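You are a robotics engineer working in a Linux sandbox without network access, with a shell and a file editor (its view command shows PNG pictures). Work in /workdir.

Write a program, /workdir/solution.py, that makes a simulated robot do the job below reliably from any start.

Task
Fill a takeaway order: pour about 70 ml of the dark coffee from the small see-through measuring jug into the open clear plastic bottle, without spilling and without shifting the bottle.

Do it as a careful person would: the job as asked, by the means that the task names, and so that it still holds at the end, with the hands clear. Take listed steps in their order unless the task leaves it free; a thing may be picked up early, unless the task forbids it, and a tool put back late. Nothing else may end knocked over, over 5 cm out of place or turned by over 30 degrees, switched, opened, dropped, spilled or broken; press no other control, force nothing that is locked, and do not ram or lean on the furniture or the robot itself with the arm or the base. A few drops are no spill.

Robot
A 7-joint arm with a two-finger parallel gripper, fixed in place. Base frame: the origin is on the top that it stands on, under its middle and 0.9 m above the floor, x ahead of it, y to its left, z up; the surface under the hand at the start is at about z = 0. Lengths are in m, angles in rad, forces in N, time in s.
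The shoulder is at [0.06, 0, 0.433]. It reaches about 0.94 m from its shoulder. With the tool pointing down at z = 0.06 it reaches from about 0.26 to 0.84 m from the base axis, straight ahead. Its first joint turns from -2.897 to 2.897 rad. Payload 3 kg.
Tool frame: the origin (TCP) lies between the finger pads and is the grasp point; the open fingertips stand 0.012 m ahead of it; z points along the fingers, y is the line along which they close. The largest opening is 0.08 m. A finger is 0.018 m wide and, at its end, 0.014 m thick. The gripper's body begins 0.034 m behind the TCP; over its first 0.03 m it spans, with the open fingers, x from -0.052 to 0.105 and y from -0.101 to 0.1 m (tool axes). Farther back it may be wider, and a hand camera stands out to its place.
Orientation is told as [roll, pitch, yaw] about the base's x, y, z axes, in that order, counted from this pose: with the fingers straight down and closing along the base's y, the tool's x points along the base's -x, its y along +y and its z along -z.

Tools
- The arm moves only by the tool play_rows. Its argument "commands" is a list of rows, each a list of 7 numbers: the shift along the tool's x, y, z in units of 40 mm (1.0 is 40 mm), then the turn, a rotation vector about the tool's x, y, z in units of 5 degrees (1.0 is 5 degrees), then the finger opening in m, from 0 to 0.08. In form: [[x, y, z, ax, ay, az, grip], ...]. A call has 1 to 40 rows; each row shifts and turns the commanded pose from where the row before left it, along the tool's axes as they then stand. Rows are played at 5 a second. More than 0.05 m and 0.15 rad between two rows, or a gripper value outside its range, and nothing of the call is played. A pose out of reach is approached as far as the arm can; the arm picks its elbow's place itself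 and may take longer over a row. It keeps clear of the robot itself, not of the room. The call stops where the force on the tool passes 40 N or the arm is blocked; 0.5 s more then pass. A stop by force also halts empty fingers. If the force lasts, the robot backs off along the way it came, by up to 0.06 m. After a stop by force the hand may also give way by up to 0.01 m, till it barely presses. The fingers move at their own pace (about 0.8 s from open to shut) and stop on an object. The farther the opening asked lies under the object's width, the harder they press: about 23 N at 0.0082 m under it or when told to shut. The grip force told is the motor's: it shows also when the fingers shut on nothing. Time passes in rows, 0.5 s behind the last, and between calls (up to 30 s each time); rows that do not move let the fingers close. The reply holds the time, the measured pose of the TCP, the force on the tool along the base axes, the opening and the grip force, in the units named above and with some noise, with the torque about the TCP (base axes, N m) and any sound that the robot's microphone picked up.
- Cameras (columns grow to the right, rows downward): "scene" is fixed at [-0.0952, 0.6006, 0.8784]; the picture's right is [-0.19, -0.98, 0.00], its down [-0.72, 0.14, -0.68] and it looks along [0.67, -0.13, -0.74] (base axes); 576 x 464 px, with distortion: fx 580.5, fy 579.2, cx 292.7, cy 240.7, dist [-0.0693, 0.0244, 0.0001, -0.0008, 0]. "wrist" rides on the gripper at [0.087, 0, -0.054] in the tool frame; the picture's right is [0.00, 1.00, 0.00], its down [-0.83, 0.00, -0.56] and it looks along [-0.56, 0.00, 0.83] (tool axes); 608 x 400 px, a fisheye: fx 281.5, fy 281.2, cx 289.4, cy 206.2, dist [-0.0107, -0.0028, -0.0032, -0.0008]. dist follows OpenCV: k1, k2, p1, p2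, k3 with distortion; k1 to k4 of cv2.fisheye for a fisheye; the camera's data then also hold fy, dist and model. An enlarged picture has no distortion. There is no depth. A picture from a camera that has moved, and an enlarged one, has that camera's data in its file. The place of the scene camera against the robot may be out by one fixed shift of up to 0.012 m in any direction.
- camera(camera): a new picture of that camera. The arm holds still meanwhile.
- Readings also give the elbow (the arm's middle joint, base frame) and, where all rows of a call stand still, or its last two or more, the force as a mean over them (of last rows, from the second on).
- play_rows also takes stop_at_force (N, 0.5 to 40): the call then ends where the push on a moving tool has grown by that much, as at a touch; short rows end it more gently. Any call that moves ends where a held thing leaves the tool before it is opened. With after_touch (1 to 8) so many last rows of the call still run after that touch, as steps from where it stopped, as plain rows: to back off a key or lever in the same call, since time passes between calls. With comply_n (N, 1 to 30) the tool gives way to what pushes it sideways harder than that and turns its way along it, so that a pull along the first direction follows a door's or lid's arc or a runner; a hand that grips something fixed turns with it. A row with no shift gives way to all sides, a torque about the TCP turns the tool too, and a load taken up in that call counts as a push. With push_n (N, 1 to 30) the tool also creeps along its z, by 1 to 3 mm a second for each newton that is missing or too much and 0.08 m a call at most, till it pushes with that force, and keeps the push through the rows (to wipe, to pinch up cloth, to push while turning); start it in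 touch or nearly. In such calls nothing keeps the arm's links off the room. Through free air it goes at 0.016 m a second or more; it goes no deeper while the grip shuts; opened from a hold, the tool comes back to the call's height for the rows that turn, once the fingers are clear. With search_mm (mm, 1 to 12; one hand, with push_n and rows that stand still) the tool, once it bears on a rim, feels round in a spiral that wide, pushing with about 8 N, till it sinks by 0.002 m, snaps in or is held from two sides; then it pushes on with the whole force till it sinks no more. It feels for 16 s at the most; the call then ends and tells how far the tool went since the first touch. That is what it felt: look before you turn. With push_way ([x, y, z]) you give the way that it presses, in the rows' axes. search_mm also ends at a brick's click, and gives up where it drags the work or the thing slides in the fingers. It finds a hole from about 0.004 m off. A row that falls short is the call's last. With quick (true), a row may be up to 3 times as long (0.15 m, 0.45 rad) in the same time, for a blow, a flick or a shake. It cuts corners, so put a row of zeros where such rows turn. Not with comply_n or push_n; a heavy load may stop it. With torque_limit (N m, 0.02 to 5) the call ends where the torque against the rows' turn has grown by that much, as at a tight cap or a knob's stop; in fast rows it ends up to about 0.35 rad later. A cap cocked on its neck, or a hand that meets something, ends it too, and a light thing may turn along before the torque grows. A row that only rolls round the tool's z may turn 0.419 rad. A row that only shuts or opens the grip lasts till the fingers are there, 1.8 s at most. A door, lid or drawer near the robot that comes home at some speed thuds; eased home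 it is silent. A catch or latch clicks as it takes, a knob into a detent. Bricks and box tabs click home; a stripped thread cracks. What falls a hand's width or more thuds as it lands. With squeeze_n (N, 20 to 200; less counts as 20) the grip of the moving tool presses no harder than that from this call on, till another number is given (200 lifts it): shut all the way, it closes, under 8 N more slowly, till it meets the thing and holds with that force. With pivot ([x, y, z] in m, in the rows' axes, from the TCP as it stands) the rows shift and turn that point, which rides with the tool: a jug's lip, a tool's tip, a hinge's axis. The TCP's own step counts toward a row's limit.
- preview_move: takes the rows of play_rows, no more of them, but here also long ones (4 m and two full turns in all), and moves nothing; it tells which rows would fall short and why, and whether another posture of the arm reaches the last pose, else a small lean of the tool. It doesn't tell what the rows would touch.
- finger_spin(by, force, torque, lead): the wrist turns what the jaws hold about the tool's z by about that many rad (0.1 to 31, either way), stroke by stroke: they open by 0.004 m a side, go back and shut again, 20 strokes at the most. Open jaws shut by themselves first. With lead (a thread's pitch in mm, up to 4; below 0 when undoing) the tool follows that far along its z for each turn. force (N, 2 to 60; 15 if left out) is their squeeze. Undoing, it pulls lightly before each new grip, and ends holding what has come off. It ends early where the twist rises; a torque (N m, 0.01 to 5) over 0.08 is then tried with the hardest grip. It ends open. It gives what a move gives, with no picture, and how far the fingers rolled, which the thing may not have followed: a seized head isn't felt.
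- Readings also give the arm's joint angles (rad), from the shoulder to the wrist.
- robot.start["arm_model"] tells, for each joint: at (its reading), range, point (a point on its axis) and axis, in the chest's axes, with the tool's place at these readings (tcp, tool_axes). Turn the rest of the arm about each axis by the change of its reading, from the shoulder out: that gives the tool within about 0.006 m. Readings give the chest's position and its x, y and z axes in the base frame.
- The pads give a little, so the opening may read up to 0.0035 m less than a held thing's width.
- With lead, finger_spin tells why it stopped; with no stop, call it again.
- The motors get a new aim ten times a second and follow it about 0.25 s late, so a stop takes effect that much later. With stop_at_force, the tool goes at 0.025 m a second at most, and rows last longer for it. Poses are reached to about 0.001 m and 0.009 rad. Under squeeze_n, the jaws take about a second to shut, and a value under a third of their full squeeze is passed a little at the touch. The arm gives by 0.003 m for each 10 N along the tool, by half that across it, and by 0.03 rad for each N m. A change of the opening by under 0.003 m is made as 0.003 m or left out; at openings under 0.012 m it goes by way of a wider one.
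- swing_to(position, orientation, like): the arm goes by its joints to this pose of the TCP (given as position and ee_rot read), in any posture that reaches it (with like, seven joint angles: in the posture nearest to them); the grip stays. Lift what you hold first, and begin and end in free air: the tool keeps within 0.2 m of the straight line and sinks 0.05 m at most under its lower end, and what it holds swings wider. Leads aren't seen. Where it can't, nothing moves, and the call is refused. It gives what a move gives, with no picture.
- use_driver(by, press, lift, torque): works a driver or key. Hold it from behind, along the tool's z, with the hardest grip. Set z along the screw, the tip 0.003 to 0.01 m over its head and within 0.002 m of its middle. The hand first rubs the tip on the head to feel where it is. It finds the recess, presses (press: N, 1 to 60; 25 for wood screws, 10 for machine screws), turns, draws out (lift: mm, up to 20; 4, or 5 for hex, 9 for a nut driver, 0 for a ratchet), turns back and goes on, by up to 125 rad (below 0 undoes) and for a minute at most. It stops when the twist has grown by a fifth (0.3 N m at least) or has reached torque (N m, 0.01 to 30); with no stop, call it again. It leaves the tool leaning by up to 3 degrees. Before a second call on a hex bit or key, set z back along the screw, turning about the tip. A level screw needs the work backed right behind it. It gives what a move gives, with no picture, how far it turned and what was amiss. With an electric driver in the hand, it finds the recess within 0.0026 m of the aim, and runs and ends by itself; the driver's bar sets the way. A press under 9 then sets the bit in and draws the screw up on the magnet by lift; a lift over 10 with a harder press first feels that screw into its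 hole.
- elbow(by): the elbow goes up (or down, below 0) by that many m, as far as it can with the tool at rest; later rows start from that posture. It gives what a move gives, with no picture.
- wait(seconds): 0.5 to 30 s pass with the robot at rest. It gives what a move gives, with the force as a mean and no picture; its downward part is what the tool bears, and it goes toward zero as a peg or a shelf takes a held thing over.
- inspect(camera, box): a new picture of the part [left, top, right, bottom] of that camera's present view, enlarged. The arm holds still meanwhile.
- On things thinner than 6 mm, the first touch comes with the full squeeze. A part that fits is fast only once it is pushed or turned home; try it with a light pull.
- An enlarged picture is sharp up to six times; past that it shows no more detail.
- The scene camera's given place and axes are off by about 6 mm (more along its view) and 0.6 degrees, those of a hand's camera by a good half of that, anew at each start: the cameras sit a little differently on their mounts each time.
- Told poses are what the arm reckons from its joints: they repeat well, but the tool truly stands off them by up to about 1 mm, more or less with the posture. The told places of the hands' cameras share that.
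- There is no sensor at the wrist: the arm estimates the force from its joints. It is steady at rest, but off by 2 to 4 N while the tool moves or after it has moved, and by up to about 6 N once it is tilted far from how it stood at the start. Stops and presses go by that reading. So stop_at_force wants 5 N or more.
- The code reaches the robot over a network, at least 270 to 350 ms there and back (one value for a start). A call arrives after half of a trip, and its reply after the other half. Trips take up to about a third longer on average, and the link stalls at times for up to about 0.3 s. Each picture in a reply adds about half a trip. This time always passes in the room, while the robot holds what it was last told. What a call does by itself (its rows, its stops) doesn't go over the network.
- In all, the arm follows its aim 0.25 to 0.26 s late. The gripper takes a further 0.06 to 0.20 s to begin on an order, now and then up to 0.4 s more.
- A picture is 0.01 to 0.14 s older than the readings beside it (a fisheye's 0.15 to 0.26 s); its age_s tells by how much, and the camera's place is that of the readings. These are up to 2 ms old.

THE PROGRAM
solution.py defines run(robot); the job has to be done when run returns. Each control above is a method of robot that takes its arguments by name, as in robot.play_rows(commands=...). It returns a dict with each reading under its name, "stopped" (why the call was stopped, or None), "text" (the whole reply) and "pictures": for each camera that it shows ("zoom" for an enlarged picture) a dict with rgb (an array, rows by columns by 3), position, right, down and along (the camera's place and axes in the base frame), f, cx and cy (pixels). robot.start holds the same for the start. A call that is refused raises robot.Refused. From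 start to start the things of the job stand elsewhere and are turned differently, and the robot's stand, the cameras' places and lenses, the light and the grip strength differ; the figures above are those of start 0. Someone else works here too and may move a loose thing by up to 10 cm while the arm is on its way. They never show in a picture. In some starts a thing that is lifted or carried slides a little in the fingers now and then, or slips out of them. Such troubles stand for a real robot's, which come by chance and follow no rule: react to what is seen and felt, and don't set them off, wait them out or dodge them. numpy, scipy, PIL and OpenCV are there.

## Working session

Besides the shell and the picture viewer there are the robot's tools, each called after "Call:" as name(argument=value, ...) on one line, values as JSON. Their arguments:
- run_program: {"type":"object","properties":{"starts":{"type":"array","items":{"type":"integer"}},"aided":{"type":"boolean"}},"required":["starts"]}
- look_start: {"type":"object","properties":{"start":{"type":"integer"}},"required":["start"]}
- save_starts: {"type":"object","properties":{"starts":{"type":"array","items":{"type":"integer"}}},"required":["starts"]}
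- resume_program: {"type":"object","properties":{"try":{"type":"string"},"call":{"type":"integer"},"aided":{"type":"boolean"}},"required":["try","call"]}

Start 0 reads:
time_s: 0.0
position: [0.2329, 0.3092, 0.4314]
ee_rot: [0.001, -0.002, -0.002]
force: [0.0, 0.0, 0.0]
torque: [0.0, 0.0, 0.0]
grip_width: 0.08
finger_force: 0.1
joint angles: [1.037, -0.611, 0.023, 2.653, 0.014, 1.098, 1.051]
elbow: [0.0007, -0.097, 0.7389]
chest position: [0.0001, -0.0003, 0.4331]
chest axes: [[1.0, -0.0002, 0.0], [0.0002, 1.0, 0.0], [0.0, 0.0, 1.0]]
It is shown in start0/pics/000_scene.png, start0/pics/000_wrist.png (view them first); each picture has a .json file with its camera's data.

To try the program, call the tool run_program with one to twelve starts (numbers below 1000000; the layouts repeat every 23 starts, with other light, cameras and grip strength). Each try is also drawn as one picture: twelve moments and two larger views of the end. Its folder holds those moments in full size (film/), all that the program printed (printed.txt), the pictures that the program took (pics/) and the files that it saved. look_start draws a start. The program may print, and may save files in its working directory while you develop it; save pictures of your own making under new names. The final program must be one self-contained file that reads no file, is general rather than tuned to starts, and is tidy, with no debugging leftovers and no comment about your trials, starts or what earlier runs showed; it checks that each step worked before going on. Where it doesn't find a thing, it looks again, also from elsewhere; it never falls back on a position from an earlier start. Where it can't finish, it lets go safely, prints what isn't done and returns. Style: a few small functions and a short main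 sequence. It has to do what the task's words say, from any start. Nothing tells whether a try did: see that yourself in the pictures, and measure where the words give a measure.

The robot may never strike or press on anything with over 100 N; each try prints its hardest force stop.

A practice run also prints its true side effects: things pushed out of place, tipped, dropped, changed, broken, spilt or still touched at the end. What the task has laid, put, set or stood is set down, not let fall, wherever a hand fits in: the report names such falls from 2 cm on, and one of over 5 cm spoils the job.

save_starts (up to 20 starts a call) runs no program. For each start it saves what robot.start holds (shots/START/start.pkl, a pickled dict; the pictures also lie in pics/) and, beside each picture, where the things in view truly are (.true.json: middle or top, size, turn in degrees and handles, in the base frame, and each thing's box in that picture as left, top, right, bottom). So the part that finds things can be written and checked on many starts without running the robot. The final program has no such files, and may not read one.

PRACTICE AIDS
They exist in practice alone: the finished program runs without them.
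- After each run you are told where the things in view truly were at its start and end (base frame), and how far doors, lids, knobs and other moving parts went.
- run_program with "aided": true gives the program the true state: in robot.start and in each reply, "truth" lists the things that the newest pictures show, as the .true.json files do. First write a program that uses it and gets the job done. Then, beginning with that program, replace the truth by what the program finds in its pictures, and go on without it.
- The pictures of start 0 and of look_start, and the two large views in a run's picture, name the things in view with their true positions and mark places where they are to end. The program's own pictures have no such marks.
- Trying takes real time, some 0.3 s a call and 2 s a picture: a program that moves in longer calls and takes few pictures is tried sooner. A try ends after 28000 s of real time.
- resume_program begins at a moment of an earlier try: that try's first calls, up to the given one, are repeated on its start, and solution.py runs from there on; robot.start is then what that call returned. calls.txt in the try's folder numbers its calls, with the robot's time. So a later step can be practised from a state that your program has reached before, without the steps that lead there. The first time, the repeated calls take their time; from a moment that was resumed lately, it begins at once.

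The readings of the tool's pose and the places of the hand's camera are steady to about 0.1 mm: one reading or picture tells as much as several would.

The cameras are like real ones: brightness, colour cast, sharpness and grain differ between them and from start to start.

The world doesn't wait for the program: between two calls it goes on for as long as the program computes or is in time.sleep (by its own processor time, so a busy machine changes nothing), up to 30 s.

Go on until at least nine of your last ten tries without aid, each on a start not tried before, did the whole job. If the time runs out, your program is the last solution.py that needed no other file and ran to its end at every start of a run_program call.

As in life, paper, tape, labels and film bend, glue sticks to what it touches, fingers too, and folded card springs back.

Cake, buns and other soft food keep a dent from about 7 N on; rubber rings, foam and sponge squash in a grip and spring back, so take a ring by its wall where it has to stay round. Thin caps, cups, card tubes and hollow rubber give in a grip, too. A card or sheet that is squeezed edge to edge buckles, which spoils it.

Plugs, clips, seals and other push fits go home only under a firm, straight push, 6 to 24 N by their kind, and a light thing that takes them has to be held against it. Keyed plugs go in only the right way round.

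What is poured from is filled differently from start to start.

```bash
cd /workdir; ls -laR . | head -50; cat start0/pics/*.json; nproc; free -g; python3 -c "import cv2, scipy, numpy; print(cv2.__version__, scipy.__version__, numpy.__version__)"; pip list 2>/dev/null
```

```text
.:
total 16
drwxr-xr-x  4 agent agent 4096 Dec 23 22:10 .
drwxr-xr-x 22 root  root  4096 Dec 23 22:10 ..
drwxr-xr-x  2 agent agent 4096 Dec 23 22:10 pics
drwxr-xr-x  3 agent agent 4096 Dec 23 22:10 start0

./pics:
total 8
drwxr-xr-x 2 agent agent 4096 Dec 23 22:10 .
drwxr-xr-x 4 agent agent 4096 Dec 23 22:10 ..

./start0:
total 12
drwxr-xr-x 3 agent agent 4096 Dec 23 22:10 .
drwxr-xr-x 4 agent agent 4096 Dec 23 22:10 ..
drwxr-xr-x 2 agent agent 4096 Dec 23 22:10 pics

./start0/pics:
total 652
drwxr-xr-x 2 agent agent   4096 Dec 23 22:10 .
drwxr-xr-x 3 agent agent   4096 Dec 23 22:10 ..
-rw-r--r-- 1 agent agent    279 Jan  1  1970 000_scene.json
-rw-r--r-- 1 agent agent 386630 Jan  1  1970 000_scene.png
-rw-r--r-- 1 agent agent    272 Jan  1  1970 000_wrist.json
-rw-r--r-- 1 agent agent 260536 Jan  1  1970 000_wrist.png
{"position": [-0.0952, 0.6006, 0.8784], "right": [-0.1913, -0.9815, 0.0], "down": [-0.7217, 0.1406, -0.6778], "along": [0.6653, -0.1297, -0.7353], "f": 580.5, "cx": 292.7, "cy": 240.7, "fy": 579.2, "dist": [-0.0693, 0.0244, 0.0001, -0.0008, 0], "model": "radial", "age_s": 0.023}{"position": [0.1463, 0.3098, 0.4848], "right": [0.0022, 1.0, 0.0004], "down": [0.8258, -0.002, 0.564], "along": [0.564, -0.0009, -0.8258], "f": 281.5, "cx": 289.4, "cy": 206.2, "fy": 281.2, "dist": [-0.0107, -0.0028, -0.0032, -0.0008], "model": "fisheye", "age_s": 0.199}2
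               total        used        free      shared  buff/cache   available
Mem:               3           0           3           0           0           3
Swap:              0           0           0
4.12.0 1.16.1 2.3.5
```

View /workdir/start0/pics/000_scene.png

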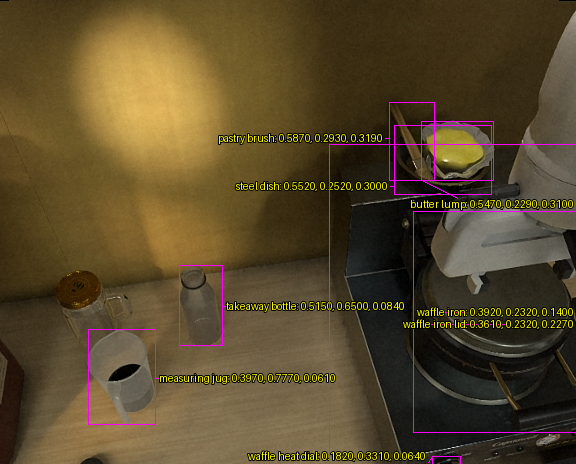

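View /workdir/start0/pics/000_wrist.png

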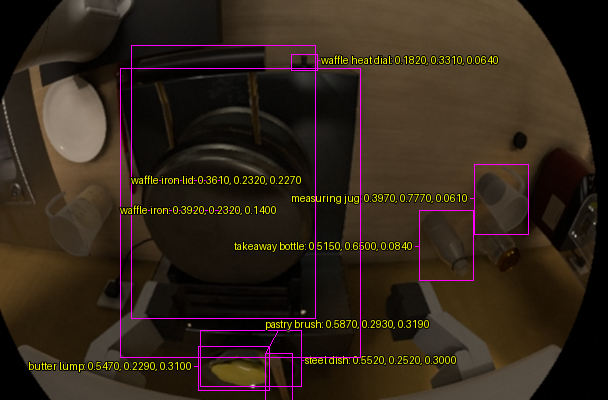

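Call:
save_starts(starts=[0,1,2,3,4,5,6,7,8,9,10,11,12,13,14,15,16,17,18,19])

```text
shots/0: start.pkl, pics/000_scene.true.json, pics/000_wrist.true.json
shots/1: start.pkl, pics/000_scene.true.json, pics/000_wrist.true.json
shots/2: start.pkl, pics/000_scene.true.json, pics/000_wrist.true.json
shots/3: start.pkl, pics/000_scene.true.json, pics/000_wrist.true.json
shots/4: start.pkl, pics/000_scene.true.json, pics/000_wrist.true.json
shots/5: start.pkl, pics/000_scene.true.json, pics/000_wrist.true.json
shots/6: start.pkl, pics/000_scene.true.json, pics/000_wrist.true.json
shots/7: start.pkl, pics/000_scene.true.json, pics/000_wrist.true.json
shots/8: start.pkl, pics/000_scene.true.json, pics/000_wrist.true.json
shots/9: start.pkl, pics/000_scene.true.json, pics/000_wrist.true.json
shots/10: start.pkl, pics/000_scene.true.json, pics/000_wrist.true.json
shots/11: start.pkl, pics/000_scene.true.json, pics/000_wrist.true.json
shots/12: start.pkl, pics/000_scene.true.json, pics/000_wrist.true.json
shots/13: start.pkl, pics/000_scene.true.json, pics/000_wrist.true.json
shots/14: start.pkl, pics/000_scene.true.json, pics/000_wrist.true.json
shots/15: start.pkl, pics/000_scene.true.json, pics/000_wrist.true.json
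shots/16: start.pkl, pics/000_scene.true.json, pics/000_wrist.true.json
shots/17: start.pkl, pics/000_scene.true.json, pics/000_wrist.true.json
shots/18: start.pkl, pics/000_scene.true.json, pics/000_wrist.true.json
shots/19: start.pkl, pics/000_scene.true.json, pics/000_wrist.true.json
```

```bash
cd /workdir; ls -R shots | head -40; cat shots/0/pics/*.true.json
```

```text
shots:
0
1
10
11
12
13
14
15
16
17
18
19
2
3
4
5
6
7
8
9

shots/0:
pics
start.pkl

shots/0/pics:
000_scene.json
000_scene.png
000_scene.true.json
000_wrist.json
000_wrist.png
000_wrist.true.json

shots/1:
pics
start.pkl

shots/1/pics:
000_scene.json
{"time_s": 0.0, "things": [{"name": "measuring jug", "centre": [0.397, 0.777, 0.061], "size": [0.117, 0.085, 0.122], "yaw": 177.0, "tilt": 0, "foot_top_z": [0.0, 0.122], "handles": [[0.344, 0.779, 0.074]], "box": [88, 329, 155, 424]}, {"name": "takeaway bottle", "centre": [0.515, 0.65, 0.084], "size": [0.06, 0.06, 0.168], "yaw": -141.0, "tilt": 0, "foot_top_z": [0.0, 0.168], "box": [179, 265, 222, 345]}, {"name": "waffle iron lid", "centre": [0.361, 0.232, 0.227], "handles": [[0.163, 0.232, 0.236]], "moves": "turns", "axis": [0.0, 1.0, 0.0], "pivot": [0.476, 0.232, 0.257], "now": -0.0, "shut_open": [0.0, 86.0], "box": [413, 211, 596, 432]}, {"name": "butter lump", "centre": [0.547, 0.229, 0.31], "size": [0.106, 0.131, 0.052], "yaw": -90.0, "tilt": 0, "foot_top_z": [0.284, 0.336], "box": [421, 121, 493, 180]}, {"name": "steel dish", "centre": [0.552, 0.252, 0.3], "size": [0.144, 0.14, 0.041], "yaw": -90.0, "tilt": 0, "foot_top_z": [0.28, 0.321], "box": [394, 125, 491, 194]}, {"name": "pastry brush", "centre": [0.587, 0.293, 0.319], "size": [0.14, 0.022, 0.008], "yaw": 12.0, "tilt": 27, "foot_top_z": [0.284, 0.355], "box": [389, 102, 434, 180]}, {"name":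 "waffle heat dial", "centre": [0.182, 0.331, 0.064], "handles": [[0.176, 0.331, 0.064]], "moves": "turns", "axis": [1.0, 0.0, 0.0], "pivot": [0.189, 0.331, 0.064], "now": 0.0, "shut_open": [0.0, 210.0], "box": [432, 456, 460, 480]}, {"name": "waffle iron", "centre": [0.392, 0.232, 0.14], "size": [0.34, 0.403, 0.28], "yaw": -90.0, "tilt": 0, "foot_top_z": [0.0, 0.28], "box": [329, 144, 596, 483]}]}{"time_s": 0.0, "things": [{"name": "measuring jug", "centre": [0.397, 0.777, 0.061], "size": [0.117, 0.085, 0.122], "yaw": 177.0, "tilt": 0, "foot_top_z": [0.0, 0.122], "handles": [[0.344, 0.779, 0.074]], "box": [474, 164, 528, 234]}, {"name": "takeaway bottle", "centre": [0.515, 0.65, 0.084], "size": [0.06, 0.06, 0.168], "yaw": -141.0, "tilt": 0, "foot_top_z": [0.0, 0.168], "box": [419, 210, 473, 280]}, {"name": "waffle iron lid", "centre": [0.361, 0.232, 0.227], "handles": [[0.163, 0.232, 0.236]], "moves": "turns", "axis": [0.0, 1.0, 0.0], "pivot": [0.476, 0.232, 0.257], "now": -0.0, "shut_open": [0.0, 86.0], "box": [131, 45, 315, 318]}, {"name": "butter lump", "centre": [0.547, 0.229, 0.31], "size": [0.106, 0.131, 0.052], "yaw": -90.0, "tilt": 0, "foot_top_z": [0.284, 0.336], "box": [198, 346, 269, 390]}, {"name": "steel dish", "centre": [0.552, 0.252, 0.3], "size": [0.144, 0.14, 0.041], "yaw": -90.0, "tilt": 0, "foot_top_z": [0.28, 0.321], "box": [200, 330, 301, 386]}, {"name": "pastry brush", "centre": [0.587, 0.293, 0.319], "size": [0.14, 0.022, 0.008], "yaw": 12.0, "tilt": 27, "foot_top_z": [0.284, 0.355], "box": [265, 353, 292, 406]}, {"name": "waffle heat dial", "centre": [0.182, 0.331, 0.064], "handles": [[0.176, 0.331, 0.064]], "moves": "turns", "axis": [1.0, 0.0, 0.0], "pivot": [0.189, 0.331, 0.064], "now": 0.0, "shut_open": [0.0, 210.0], "box": [291, 54, 317, 70]},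 {"name": "waffle iron", "centre": [0.392, 0.232, 0.14], "size": [0.34, 0.403, 0.28], "yaw": -90.0, "tilt": 0, "foot_top_z": [0.0, 0.28], "box": [120, 68, 360, 357]}]}
```

Call:
save_starts(starts=[20,21,22,23,24,25,26,27,28,29,30,31,32,33,34,35,36,37,38,39])

```text
shots/20: start.pkl, pics/000_scene.true.json, pics/000_wrist.true.json
shots/21: start.pkl, pics/000_scene.true.json, pics/000_wrist.true.json
shots/22: start.pkl, pics/000_scene.true.json, pics/000_wrist.true.json
shots/23: start.pkl, pics/000_scene.true.json, pics/000_wrist.true.json
shots/24: start.pkl, pics/000_scene.true.json, pics/000_wrist.true.json
shots/25: start.pkl, pics/000_scene.true.json, pics/000_wrist.true.json
shots/26: start.pkl, pics/000_scene.true.json, pics/000_wrist.true.json
shots/27: start.pkl, pics/000_scene.true.json, pics/000_wrist.true.json
shots/28: start.pkl, pics/000_scene.true.json, pics/000_wrist.true.json
shots/29: start.pkl, pics/000_scene.true.json, pics/000_wrist.true.json
shots/30: start.pkl, pics/000_scene.true.json, pics/000_wrist.true.json
shots/31: start.pkl, pics/000_scene.true.json, pics/000_wrist.true.json
shots/32: start.pkl, pics/000_scene.true.json, pics/000_wrist.true.json
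shots/33: start.pkl, pics/000_scene.true.json, pics/000_wrist.true.json
shots/34: start.pkl, pics/000_scene.true.json, pics/000_wrist.true.json
shots/35: start.pkl, pics/000_scene.true.json, pics/000_wrist.true.json
shots/36: start.pkl, pics/000_scene.true.json, pics/000_wrist.true.json
shots/37: start.pkl, pics/000_scene.true.json, pics/000_wrist.true.json
shots/38: start.pkl, pics/000_scene.true.json, pics/000_wrist.true.json
shots/39: start.pkl, pics/000_scene.true.json, pics/000_wrist.true.json
```

```bash
cd /workdir; cat > summ.py <<'E'
import json,pickle,glob,numpy as np
for s in sorted(int(x.split('/')[1]) for x in glob.glob('shots/*')):
    st=pickle.load(open(f'shots/{s}/start.pkl','rb'))
    T={}
    for c in ('scene','wrist'):
        for t in json.load(open(f'shots/{s}/pics/000_{c}.true.json'))['things']:
            T.setdefault(t['name'],t); T[t['name']].setdefault('seen',[]).append(c[0])
    j=T.get('measuring jug');b=T.get('takeaway bottle');w=T.get('waffle iron')
    print(s,'J',j and (j['centre'][:2],j['size'],j['yaw'],''.join(j['seen'])),'B',b and (b['centre'][:2],b['size'][1:],''.join(b['seen'])),'W',w and (w['centre'][:2],w['yaw']),'tcp',np.round(st['position'],2))
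st=pickle.load(open('shots/0/start.pkl','rb'))
for k,v in st.items():
    if k!='pictures': print(k,v)
print({k:(v if k!='rgb' else v.shape) for k,v in st['pictures']['scene'].items()})
E
python3 summ.py
```

```text
0 J ([0.397, 0.777], [0.117, 0.085, 0.122], 177.0, 'sw') B ([0.515, 0.65], [0.06, 0.168], 'sw') W ([0.392, 0.232], -90.0) tcp [0.23 0.31 0.43]
1 J ([0.366, 0.607], [0.117, 0.085, 0.122], 106.0, 'sw') B ([0.288, 0.738], [0.06, 0.168], 'sw') W ([0.392, 0.232], -90.0) tcp [0.39 0.16 0.46]
2 J ([0.295, 0.52], [0.117, 0.085, 0.122], 3.0, 'sw') B ([0.226, 0.766], [0.06, 0.168], 'sw') W None tcp [0.19 0.42 0.42]
3 J ([0.469, 0.433], [0.117, 0.085, 0.122], -128.0, 'sw') B ([0.216, 0.604], [0.06, 0.168], 'sw') W None tcp [0.07 0.45 0.43]
4 J ([0.189, 0.581], [0.117, 0.085, 0.122], 133.0, 'sw') B ([0.443, 0.538], [0.06, 0.168], 'sw') W ([0.392, 0.182], -90.0) tcp [0.18 0.36 0.42]
5 J ([0.472, 0.464], [0.117, 0.085, 0.122], 70.0, 'sw') B ([0.186, 0.7], [0.06, 0.168], 'sw') W ([0.392, 0.182], -90.0) tcp [0.51 0.15 0.41]
6 J ([0.343, 0.626], [0.117, 0.085, 0.122], -173.0, 'sw') B ([0.446, 0.771], [0.06, 0.168], 'sw') W None tcp [0.   0.48 0.45]
7 J ([0.612, 0.212], [0.117, 0.085, 0.122], 176.0, 'sw') B ([0.728, 0.443], [0.06, 0.168], 'sw') W ([0.476, -0.077], -135.0) tcp [ 0.44 -0.03  0.45]
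8 J ([0.339, 0.524], [0.117, 0.085, 0.122], -166.0, 'sw') B ([0.146, 0.63], [0.06, 0.168], 'sw') W ([0.392, 0.182], -90.0) tcp [0.36 0.32 0.42]
9 J ([0.222, 0.597], [0.117, 0.085, 0.122], -18.0, 'sw') B ([0.417, 0.635], [0.06, 0.168], 'sw') W ([0.392, 0.132], -90.0) tcp [0.29 0.31 0.49]
10 J ([0.399, 0.466], [0.117, 0.085, 0.122], -177.0, 'sw') B ([0.143, 0.691], [0.06, 0.168], 'sw') W None tcp [-0.14  0.39  0.51]
11 J ([0.479, 0.47], [0.117, 0.085, 0.122], 18.0, 'sw') B ([0.183, 0.649], [0.06, 0.168], 'sw') W None tcp [0.14 0.44 0.49]
12 J ([0.142, 0.614], [0.117, 0.085, 0.122], -82.0, 'sw') B ([0.272, 0.598], [0.06, 0.168], 'sw') W ([0.392, 0.182], -90.0) tcp [0.36 0.4  0.42]
13 J ([0.138, 0.582], [0.117, 0.085, 0.122], 159.0, 'sw') B ([0.505, 0.502], [0.06, 0.168], 'sw') W ([0.392, 0.182], -90.0) tcp [0.38 0.26 0.43]
14 J ([0.172, 0.568], [0.117, 0.085, 0.122], -116.0, 'sw') B ([0.441, 0.714], [0.06, 0.168], 'sw') W None tcp [0.3  0.45 0.41]
15 J ([0.484, 0.461], [0.117, 0.085, 0.122], 40.0, 'sw') B ([0.161, 0.532], [0.06, 0.168], 'sw') W None tcp [0.02 0.45 0.4 ]
16 J ([0.493, 0.479], [0.117, 0.085, 0.122], 6.0, 'sw') B ([0.23, 0.576], [0.06, 0.168], 'sw') W ([0.392, 0.182], -90.0) tcp [0.41 0.25 0.42]
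17 J ([0.36, 0.411], [0.117, 0.085, 0.122], 48.0, 'sw') B ([0.311, 0.617], [0.06, 0.168], 'sw') W None tcp [-0.01  0.44  0.46]
18 J ([0.324, 0.536], [0.117, 0.085, 0.122], 35.0, 'sw') B ([0.478, 0.492], [0.06, 0.168], 'sw') W None tcp [0.23 0.41 0.47]
19 J ([0.223, 0.565], [0.117, 0.085, 0.122], 18.0, 'sw') B ([0.527, 0.453], [0.06, 0.168], 'sw') W None tcp [0.17 0.45 0.5 ]
20 J ([0.174, 0.49], [0.117, 0.085, 0.122], -61.0, 'sw') B ([0.194, 0.802], [0.06, 0.168], 'sw') W None tcp [-0.12  0.47  0.41]
21 J ([0.195, 0.492], [0.117, 0.085, 0.122], -140.0, 'sw') B ([0.195, 0.663], [0.06, 0.168], 'sw') W None tcp [0.2  0.42 0.44]
22 J ([0.201, 0.541], [0.117, 0.085, 0.122], 36.0, 'sw') B ([0.594, 0.58], [0.06, 0.168], 'sw') W ([0.392, 0.132], -90.0) tcp [0.44 0.21 0.48]
23 J ([0.397, 0.777], [0.117, 0.085, 0.122], 177.0, 'sw') B ([0.515, 0.65], [0.06, 0.168], 'sw') W ([0.392, 0.232], -90.0) tcp [0.38 0.17 0.47]
24 J ([0.366, 0.607], [0.117, 0.085, 0.122], 106.0, 'sw') B ([0.288, 0.738], [0.06, 0.168], 'sw') W ([0.392, 0.232], -90.0) tcp [0.45 0.25 0.51]
25 J ([0.295, 0.52], [0.117, 0.085, 0.122], 3.0, 'sw') B ([0.226, 0.766], [0.06, 0.168], 'sw') W ([0.392, 0.182], -90.0) tcp [0.24 0.3  0.41]
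26 J ([0.469, 0.433], [0.117, 0.085, 0.122], -128.0, 'sw') B ([0.216, 0.604], [0.06, 0.168], 'sw') W None tcp [0.21 0.38 0.5 ]
27 J ([0.189, 0.581], [0.117, 0.085, 0.122], 133.0, 'sw') B ([0.443, 0.538], [0.06, 0.168], 'sw') W None tcp [0.23 0.49 0.43]
28 J ([0.472, 0.464], [0.117, 0.085, 0.122], 70.0, 'sw') B ([0.186, 0.7], [0.06, 0.168], 'sw') W ([0.392, 0.182], -90.0) tcp [0.42 0.27 0.43]
29 J ([0.343, 0.626], [0.117, 0.085, 0.122], -173.0, 'sw') B ([0.446, 0.771], [0.06, 0.168], 'sw') W ([0.392, 0.132], -90.0) tcp [0.33 0.36 0.47]
30 J ([0.612, 0.212], [0.117, 0.085, 0.122], 176.0, 'sw') B ([0.728, 0.443], [0.06, 0.168], 'sw') W ([0.476, -0.077], -135.0) tcp [0.48 0.04 0.43]
31 J ([0.339, 0.524], [0.117, 0.085, 0.122], -166.0, 'sw') B ([0.146, 0.63], [0.06, 0.168], 'sw') W ([0.392, 0.182], -90.0) tcp [0.24 0.34 0.48]
32 J ([0.222, 0.597], [0.117, 0.085, 0.122], -18.0, 'sw') B ([0.417, 0.635], [0.06, 0.168], 'sw') W None tcp [0.13 0.47 0.41]
33 J ([0.399, 0.466], [0.117, 0.085, 0.122], -177.0, 'sw') B ([0.143, 0.691], [0.06, 0.168], 'sw') W ([0.392, 0.232], -90.0) tcp [0.36 0.25 0.42]
34 J ([0.479, 0.47], [0.117, 0.085, 0.122], 18.0, 'sw') B ([0.183, 0.649], [0.06, 0.168], 'sw') W ([0.392, 0.132], -90.0) tcp [0.35 0.34 0.49]
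35 J ([0.142, 0.614], [0.117, 0.085, 0.122], -82.0, 'sw') B ([0.272, 0.598], [0.06, 0.168], 'sw') W ([0.392, 0.182], -90.0) tcp [0.33 0.33 0.47]
36 J ([0.138, 0.582], [0.117, 0.085, 0.122], 159.0, 'sw') B ([0.505, 0.502], [0.06, 0.168], 'sw') W None tcp [0.18 0.5  0.5 ]
37 J ([0.172, 0.568], [0.117, 0.085, 0.122], -116.0, 'sw') B ([0.441, 0.714], [0.06, 0.168], 'sw') W ([0.392, 0.132], -90.0) tcp [0.47 0.29 0.46]
38 J ([0.484, 0.461], [0.117, 0.085, 0.122], 40.0, 'sw') B ([0.161, 0.532], [0.06, 0.168], 'sw') W None tcp [0.22 0.39 0.46]
39 J ([0.493, 0.479], [0.117, 0.085, 0.122], 6.0, 'sw') B ([0.23, 0.576], [0.06, 0.168], 'sw') W None tcp [0.25 0.45 0.44]
stopped None
text time_s: 0.0
position: [0.2329, 0.3092, 0.4314]
ee_rot: [0.001, -0.002, -0.002]
force: [0.0, 0.0, 0.0]
torque: [0.0, 0.0, 0.0]
grip_width: 0.08
finger_force: 0.1
joint angles: [1.037, -0.611, 0.023, 2.653, 0.014, 1.098, 1.051]
elbow: [0.0007, -0.097, 0.7389]
chest position: [0.0001, -0.0003, 0.4331]
chest axes: [[1.0, -0.0002, 0.0], [0.0002, 1.0, 0.0], [0.0, 0.0, 1.0]]
time_s 0.0
position [0.2329, 0.3092, 0.4314]
ee_rot [0.001, -0.002, -0.002]
force [0.0, 0.0, 0.0]
torque [0.0, 0.0, 0.0]
grip_width 0.08
finger_force 0.1
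joint angles [1.037, -0.611, 0.023, 2.653, 0.014, 1.098, 1.051]
elbow [0.0007, -0.097, 0.7389]
chest position [0.0001, -0.0003, 0.4331]
chest axes [[1.0, -0.0002, 0.0], [0.0002, 1.0, 0.0], [0.0, 0.0, 1.0]]
arm_model {'at': [1.0376, -0.61121, 0.02199, 2.65255, 0.01361, 1.09851, 1.05086], 'range': [[-2.86234, 2.86234], [-1.72788, 1.72788], [-2.86234, 2.86234], [0.10472, 3.03687], [-2.86234, 2.86234], [-0.57596, 3.12414], [-3.64774, 2.07694]], 'point': [[0.06, 0.0, 0.0], [0.06, 0.0, 0.0], [-0.0322, -0.1561, 0.2588], [0.0006, -0.0971, 0.3062], [0.1888, 0.2327, 0.2056], [0.1888, 0.2327, 0.2056], [0.2327, 0.3091, 0.0987]], 'axis': [[0.0, 0.0, 1.0], [-0.8612, 0.5083, 0.0], [-0.2917, -0.4941, 0.819], [-0.8701, 0.4927, -0.0126], [0.4441, 0.7727, -0.4535], [-0.8671, 0.4981, -0.0005], [0.0013, 0.0012, -1.0]], 'slides': [False, False, False, False, False, False, False], 'tcp': [0.2329, 0.3093, -0.0013], 'tool_axes': [[-1.0, 0.0014, -0.0013], [0.0014, 1.0, 0.0012], [0.0013, 0.0012, -1.0]]}
{'position': array([-0.0952,  0.6006,  0.8784]), 'right': array([-0.1913, -0.9815,  0.    ]), 'down': array([-0.7217,  0.1406, -0.6778]), 'along': array([ 0.6653, -0.1297, -0.7353]), 'f': 580.5, 'cx': 292.7, 'cy': 240.7, 'fy': 579.2, 'dist': array([-0.0693,  0.0244,  0.0001, -0.0008,  0.    ]), 'model': 'radial', 'age_s': 0.023, 'rgb': (464, 576, 3)}
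```

```bash
cd /workdir; mkdir -p viz; cat > mont.py <<'E'
import sys, numpy as np
from PIL import Image, ImageDraw
def mont(files, out, cols=3, scale=1.0, labels=None, gain=1.0):
    ims=[Image.open(f).convert('RGB') if isinstance(f,str) else Image.fromarray(f) for f in files]
    w=max(i.width for i in ims);h=max(i.height for i in ims)
    w=int(w*scale);h=int(h*scale)
    rows=(len(ims)+cols-1)//cols
    M=Image.new('RGB',(w*cols,h*rows))
    for k,i in enumerate(ims):
        if gain!=1: i=Image.fromarray((255*(np.asarray(i)/255.)**(1/gain)).astype(np.uint8))
        i=i.resize((int(i.width*scale),int(i.height*scale)),Image.LANCZOS)
        ImageDraw.Draw(i).text((3,3),str(labels[k]) if labels else str(k),fill=(0,255,0))
        M.paste(i,((k%cols)*w,(k//cols)*h))
    M.save(out)
E
python3 -c "
from mont import *
for a in (0,12):
    r=list(range(a,a+12))
    mont([f'shots/{s}/pics/000_scene.png' for s in r],f'viz/scene{a}.png',4,0.85,r)
"
```

```text
(no output)
```

View /workdir/viz/scene0.png

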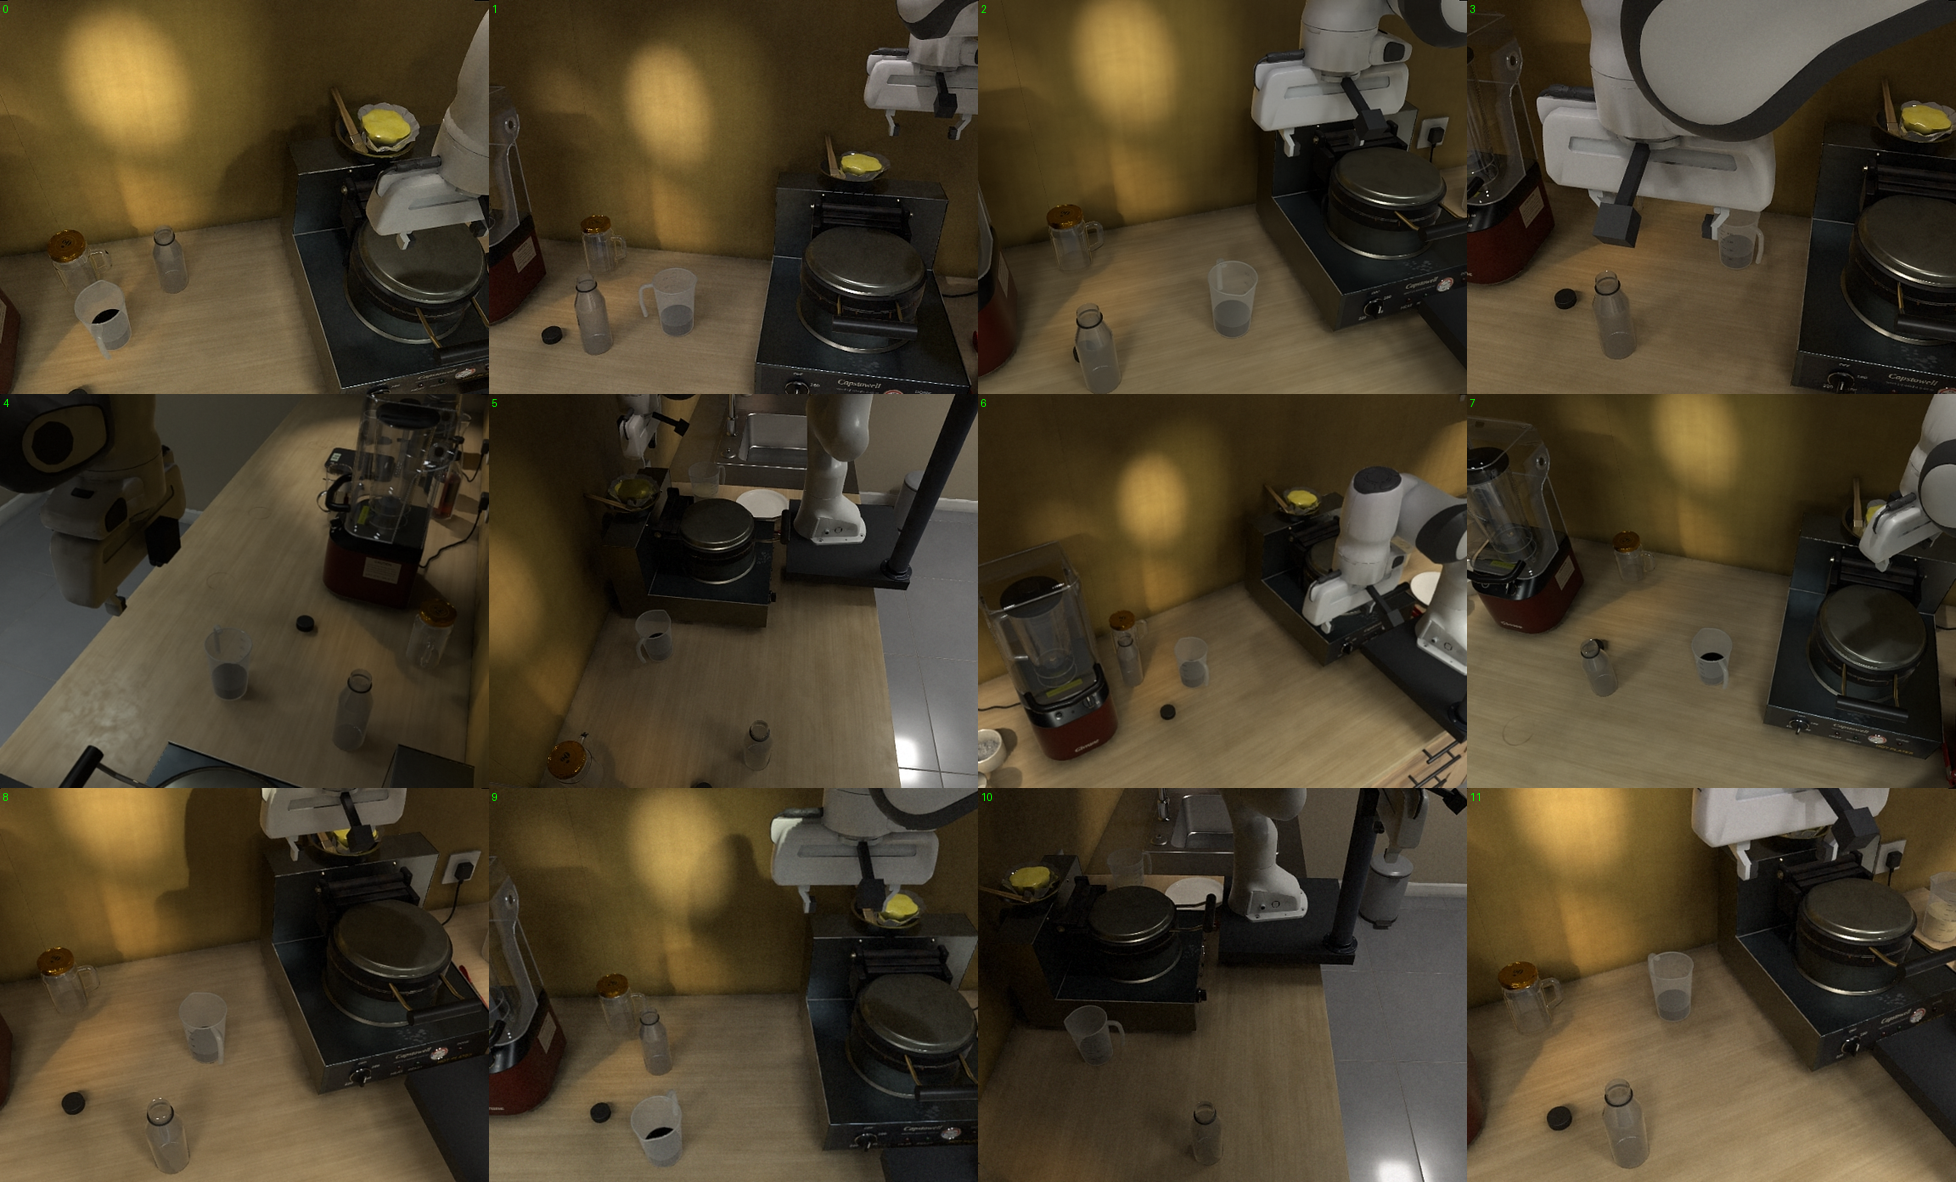

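View /workdir/viz/scene12.png

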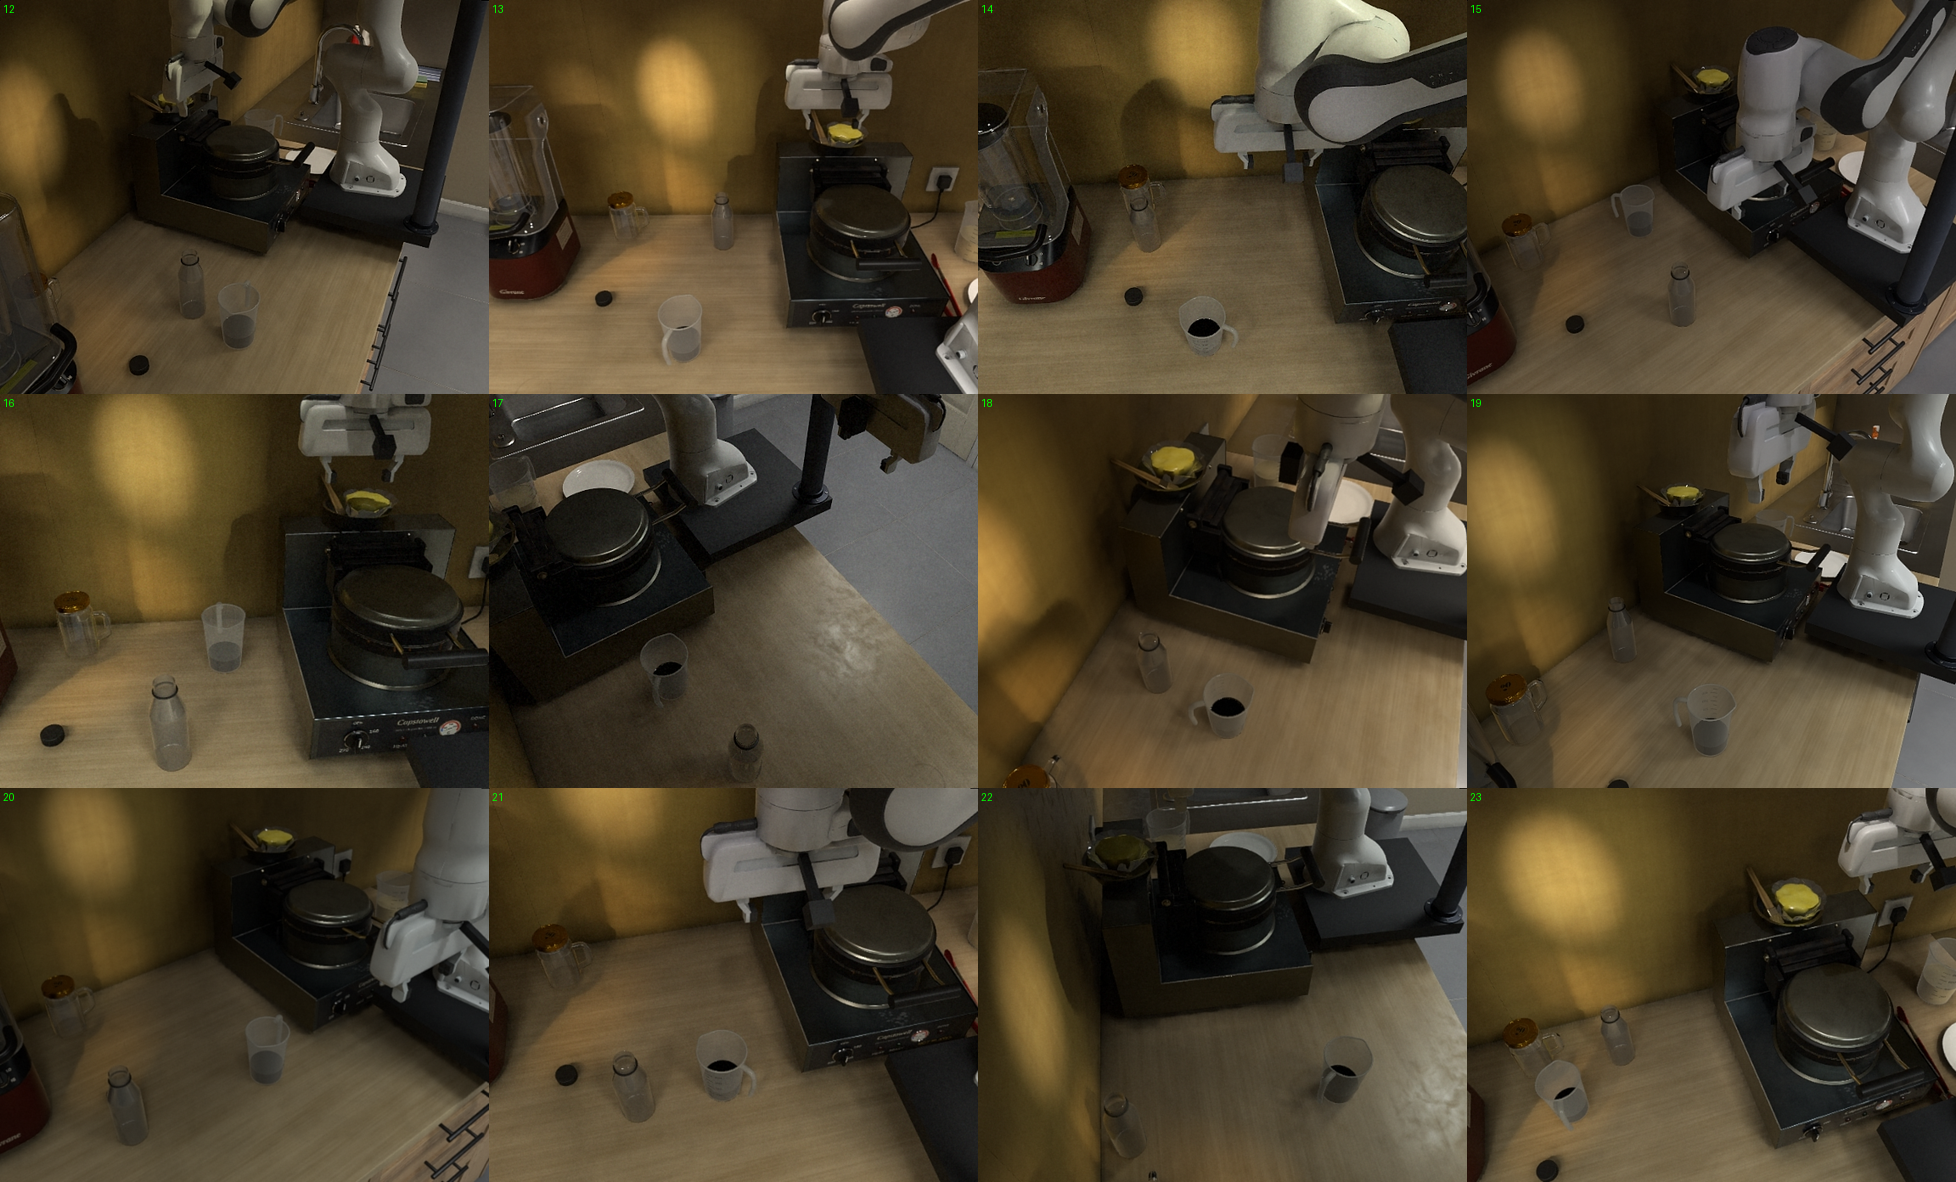

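```bash
cd /workdir; cat > solution.py <<'E'
import numpy as np, pickle
def run(robot):
    st=robot.start
    print(st.keys()); print(st['truth'])
    tr=st['truth']
    things=tr if isinstance(tr,list) else tr
    import json
    pic=st['pictures']['scene']
    def proj(p):
        d=np.array(p)-pic['position']
        return pic['cx']+pic['f']*d@pic['right']/(d@pic['along']), pic['cy']+pic['f']*d@pic['down']/(d@pic['along'])
    out={}
    for t in things:
        if t['name'] in ('measuring jug','takeaway bottle'):
            u,v=proj(t['centre'])
            r=robot.inspect(camera='scene',box=[int(u-60),int(v-55),int(u+60),int(v+55)])
            out[t['name']]=r
            print(r['text'], {k:(v if k!='rgb' else v.shape) for k,v in r['pictures']['zoom'].items()})
    for i in range(3):
        print(robot.wait(seconds=1)['text'])
E
```

```text
(no output)
```

Call:
run_program(starts=[1,14], aided=true)

```text
start 1: the program ran to its end; ended at 7 s after 5 calls; force stops 0; side effects: none; picture: runs/003_start1/film.png
truly, at the start (base frame, m): measuring jug middle [0.366, 0.607, 0.061], turned 106.0 degrees; takeaway bottle middle [0.288, 0.738, 0.084], turned -118.0 degrees; butter lump middle [0.547, 0.229, 0.31], turned -90.0 degrees; waffle iron lid middle [0.361, 0.232, 0.227], turned to -0.0 degrees (shut 0.0, open 86.0); steel dish middle [0.552, 0.252, 0.3], turned -90.0 degrees; pastry brush middle [0.587, 0.293, 0.319], turned 12.0 degrees; waffle iron middle [0.392, 0.232, 0.14], turned -90.0 degrees
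truly, at the end (base frame, m): measuring jug middle [0.366, 0.607, 0.061], turned 106.0 degrees; takeaway bottle middle [0.288, 0.738, 0.084], turned -118.0 degrees; butter lump middle [0.547, 0.229, 0.31], turned -90.0 degrees; waffle iron lid middle [0.361, 0.232, 0.227], turned to -0.0 degrees (shut 0.0, open 86.0); steel dish middle [0.552, 0.252, 0.3], turned -90.0 degrees; pastry brush middle [0.587, 0.293, 0.319], turned 12.0 degrees; waffle iron middle [0.392, 0.232, 0.14], turned -90.0 degrees
truly, parts that move: waffle iron lid turns from 0 (shut) to 86 (open) degrees: -0 at the start, -0 to -0 on the way, -0 at the end
.131, 0.052], 'yaw': -90.0, 'tilt': 0, 'foot_top_z': [0.284, 0.336]}, {'name': 'waffle iron lid', 'centre': [0.361, 0.232, 0.227], 'handles': [[0.163, 0.232, 0.236]], 'moves': 'turns', 'axis': [0.0, 1.0, 0.0], 'pivot': [0.476, 0.232, 0.257], 'now': -0.0, 'shut_open': [0.0, 86.0]}, {'name': 'steel dish', 'centre': [0.552, 0.252, 0.3], 'size': [0.144, 0.14, 0.041], 'yaw': -90.0, 'tilt': 0, 'foot_top_z': [0.28, 0.321]}, {'name': 'pastry brush', 'centre': [0.587, 0.293, 0.319], 'size': [0.14, 0.022, 0.008], 'yaw': 12.0, 'tilt': 27, 'foot_top_z': [0.284, 0.355]}, {'name': 'waffle iron', 'centre': [0.392, 0.232, 0.14], 'size': [0.34, 0.403, 0.28], 'yaw': -90.0, 'tilt': 0, 'foot_top_z': [0.0, 0.28]}]
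4.12 times; it has an f, cx and cy of its own {'position': array([-0.3721,  0.3423,  0.6945]), 'right': array([ 0.1583, -0.9874,  0.    ]), 'down': array([-0.4614, -0.074 , -0.8841]), 'along': array([ 0.8729,  0.14  , -0.4673]), 'f': 2287.8, 'cx': 631.3, 'cy': -240.8, 'age_s': 0.124, 'rgb': (461, 576, 3)}
4.07 times; it has an f, cx and cy of its own {'position': array([-0.3721,  0.3423,  0.6945]), 'right': array([ 0.1583, -0.9874,  0.    ]), 'down': array([-0.4614, -0.074 , -0.8841]), 'along': array([ 0.8729,  0.14  , -0.4673]), 'f': 2261.5, 'cx': 1003.8, 'cy': -283.6, 'age_s': 0.1, 'rgb': (461, 576, 3)}
time_s: 2.9
position: [0.391, 0.1608, 0.4582]
ee_rot: [0.0, 0.0, 0.0]
force: [-0.1, 0.1, 0.0]
mean force: [-0.03, -0.01, -0.03]
torque: [-0.02, 0.0, 0.02]
grip_width: 0.08
finger_force: 0.0
joint angles: [0.428, -0.583, 0.023, 2.562, 0.014, 1.162, 0.442]
elbow: [-0.0369, -0.0421, 0.7421]
chest position: [-0.0001, -0.0001, 0.433]
chest axes: [[1.0, 0.0, 0.0], [0.0, 1.0, 0.0], [0.0, 0.0, 1.0]]
time_s: 4.9
position: [0.391, 0.1608, 0.4582]
ee_rot: [0.0, 0.0, 0.0]
force: [-0.2, 0.0, 0.1]
mean force: [-0.07, -0.02, -0.03]
torque: [0.0, -0.01, 0.0]
grip_width: 0.08
finger_force: 0.0
joint angles: [0.428, -0.583, 0.023, 2.562, 0.014, 1.162, 0.442]
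elbow: [-0.0369, -0.0421, 0.7421]
chest position: [-0.0001, -0.0001, 0.433]
chest axes: [[1.0, 0.0, 0.0], [0.0, 1.0, 0.0], [0.0, 0.0, 1.0]]
time_s: 6.8
position: [0.391, 0.1608, 0.4582]
ee_rot: [0.0, 0.0, 0.0]
force: [-0.1, 0.1, -0.2]
mean force: [-0.03, -0.02, -0.01]
torque: [0.0, 0.0, -0.01]
grip_width: 0.08
finger_force: 0.0
joint angles: [0.428, -0.583, 0.023, 2.562, 0.014, 1.162, 0.442]
elbow: [-0.0369, -0.0421, 0.7421]
chest position: [-0.0001, -0.0001, 0.433]
chest axes: [[1.0, 0.0, 0.0], [0.0, 1.0, 0.0], [0.0, 0.0, 1.0]]

start 14: the program ran to its end; ended at 7 s after 5 calls; force stops 0; side effects: none; picture: runs/003_start14/film.png
truly, at the start (base frame, m): measuring jug middle [0.172, 0.568, 0.061], turned -116.0 degrees; takeaway bottle middle [0.441, 0.714, 0.084], turned -90.0 degrees; waffle iron lid middle [0.361, 0.132, 0.227], turned to -0.0 degrees (shut 0.0, open 86.0); steel dish middle [0.552, 0.152, 0.3], turned -90.0 degrees; butter lump middle [0.547, 0.129, 0.31], turned -90.0 degrees; waffle heat dial middle [0.182, 0.231, 0.064], turned to 0.0 degrees (shut 0.0, open 210.0)
truly, at the end (base frame, m): measuring jug middle [0.172, 0.568, 0.061], turned -116.0 degrees; takeaway bottle middle [0.441, 0.714, 0.084], turned -90.0 degrees; waffle iron lid middle [0.361, 0.132, 0.227], turned to -0.0 degrees (shut 0.0, open 86.0); steel dish middle [0.552, 0.152, 0.3], turned -90.0 degrees; butter lump middle [0.547, 0.129, 0.31], turned -90.0 degrees; waffle heat dial middle [0.182, 0.231, 0.064], turned to 0.0 degrees (shut 0.0, open 210.0)
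truly, parts that move: waffle iron lid turns from 0 (shut) to 86 (open) degrees: -0 at the start, -0 to -0 on the way, -0 at the end; waffle heat dial turns from 0 (shut) to 210 (open) degrees: 0 at the start, 0 to 0 on the way, 0 at the end
'foot_top_z': [0.0, 0.168]}, {'name': 'waffle iron lid', 'centre': [0.361, 0.132, 0.227], 'handles': [[0.163, 0.132, 0.236]], 'moves': 'turns', 'axis': [0.0, 1.0, 0.0], 'pivot': [0.476, 0.132, 0.257], 'now': -0.0, 'shut_open': [0.0, 86.0]}, {'name': 'steel dish', 'centre': [0.552, 0.152, 0.3], 'size': [0.144, 0.14, 0.041], 'yaw': -90.0, 'tilt': 0, 'foot_top_z': [0.28, 0.321]}, {'name': 'butter lump', 'centre': [0.547, 0.129, 0.31], 'size': [0.106, 0.131, 0.052], 'yaw': -90.0, 'tilt': 0, 'foot_top_z': [0.284, 0.336]}, {'name': 'waffle heat dial', 'centre': [0.182, 0.231, 0.064], 'handles': [[0.176, 0.231, 0.064]], 'moves': 'turns', 'axis': [1.0, 0.0, 0.0], 'pivot': [0.189, 0.231, 0.064], 'now': 0.0, 'shut_open': [0.0, 210.0]}]
4.10 times; it has an f, cx and cy of its own {'position': array([-0.1852,  0.5535,  0.9021]), 'right': array([-0.0601, -0.9982,  0.    ]), 'down': array([-0.7742,  0.0466, -0.6313]), 'along': array([ 0.6301, -0.0379, -0.7756]), 'f': 2127.4, 'cx': 377.7, 'cy': -392.7, 'age_s': 0.044, 'rgb': (461, 576, 3)}
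4.15 times; it has an f, cx and cy of its own {'position': array([-0.1852,  0.5535,  0.9021]), 'right': array([-0.0601, -0.9982,  0.    ]), 'down': array([-0.7742,  0.0466, -0.6313]), 'along': array([ 0.6301, -0.0379, -0.7756]), 'f': 2154.0, 'cx': 708.0, 'cy': 149.3, 'age_s': 0.043, 'rgb': (461, 576, 3)}
time_s: 2.6
position: [0.3014, 0.447, 0.4117]
ee_rot: [0.0, 0.0, 0.0]
force: [0.3, 0.2, 0.2]
mean force: [0.23, 0.23, 0.14]
torque: [-0.03, 0.01, 0.0]
grip_width: 0.08
finger_force: 0.2
joint angles: [1.023, -0.096, 0.051, 2.234, 0.005, 1.004, 1.072]
elbow: [0.0831, 0.046, 0.755]
chest position: [0.0001, -0.0, 0.4331]
chest axes: [[1.0, 0.0, 0.0], [0.0, 1.0, 0.0], [0.0, 0.0, 1.0]]
time_s: 4.5
position: [0.3014, 0.447, 0.4118]
ee_rot: [0.0, 0.0, 0.0]
force: [0.3, 0.3, 0.0]
mean force: [0.27, 0.24, 0.14]
torque: [-0.04, 0.0, 0.0]
grip_width: 0.08
finger_force: 0.0
joint angles: [1.023, -0.096, 0.051, 2.234, 0.005, 1.004, 1.072]
elbow: [0.0831, 0.046, 0.755]
chest position: [0.0001, -0.0, 0.4331]
chest axes: [[1.0, 0.0, 0.0], [0.0, 1.0, 0.0], [0.0, 0.0, 1.0]]
time_s: 6.3
position: [0.3014, 0.447, 0.4117]
ee_rot: [0.0, 0.0, 0.0]
force: [0.2, 0.3, 0.1]
mean force: [0.25, 0.24, 0.1]
torque: [-0.03, 0.0, -0.01]
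grip_width: 0.08
finger_force: 0.0
joint angles: [1.023, -0.096, 0.051, 2.234, 0.005, 1.004, 1.072]
elbow: [0.0831, 0.046, 0.755]
chest position: [0.0001, -0.0, 0.4331]
chest axes: [[1.0, 0.0, 0.0], [0.0, 1.0, 0.0], [0.0, 0.0, 1.0]]
```

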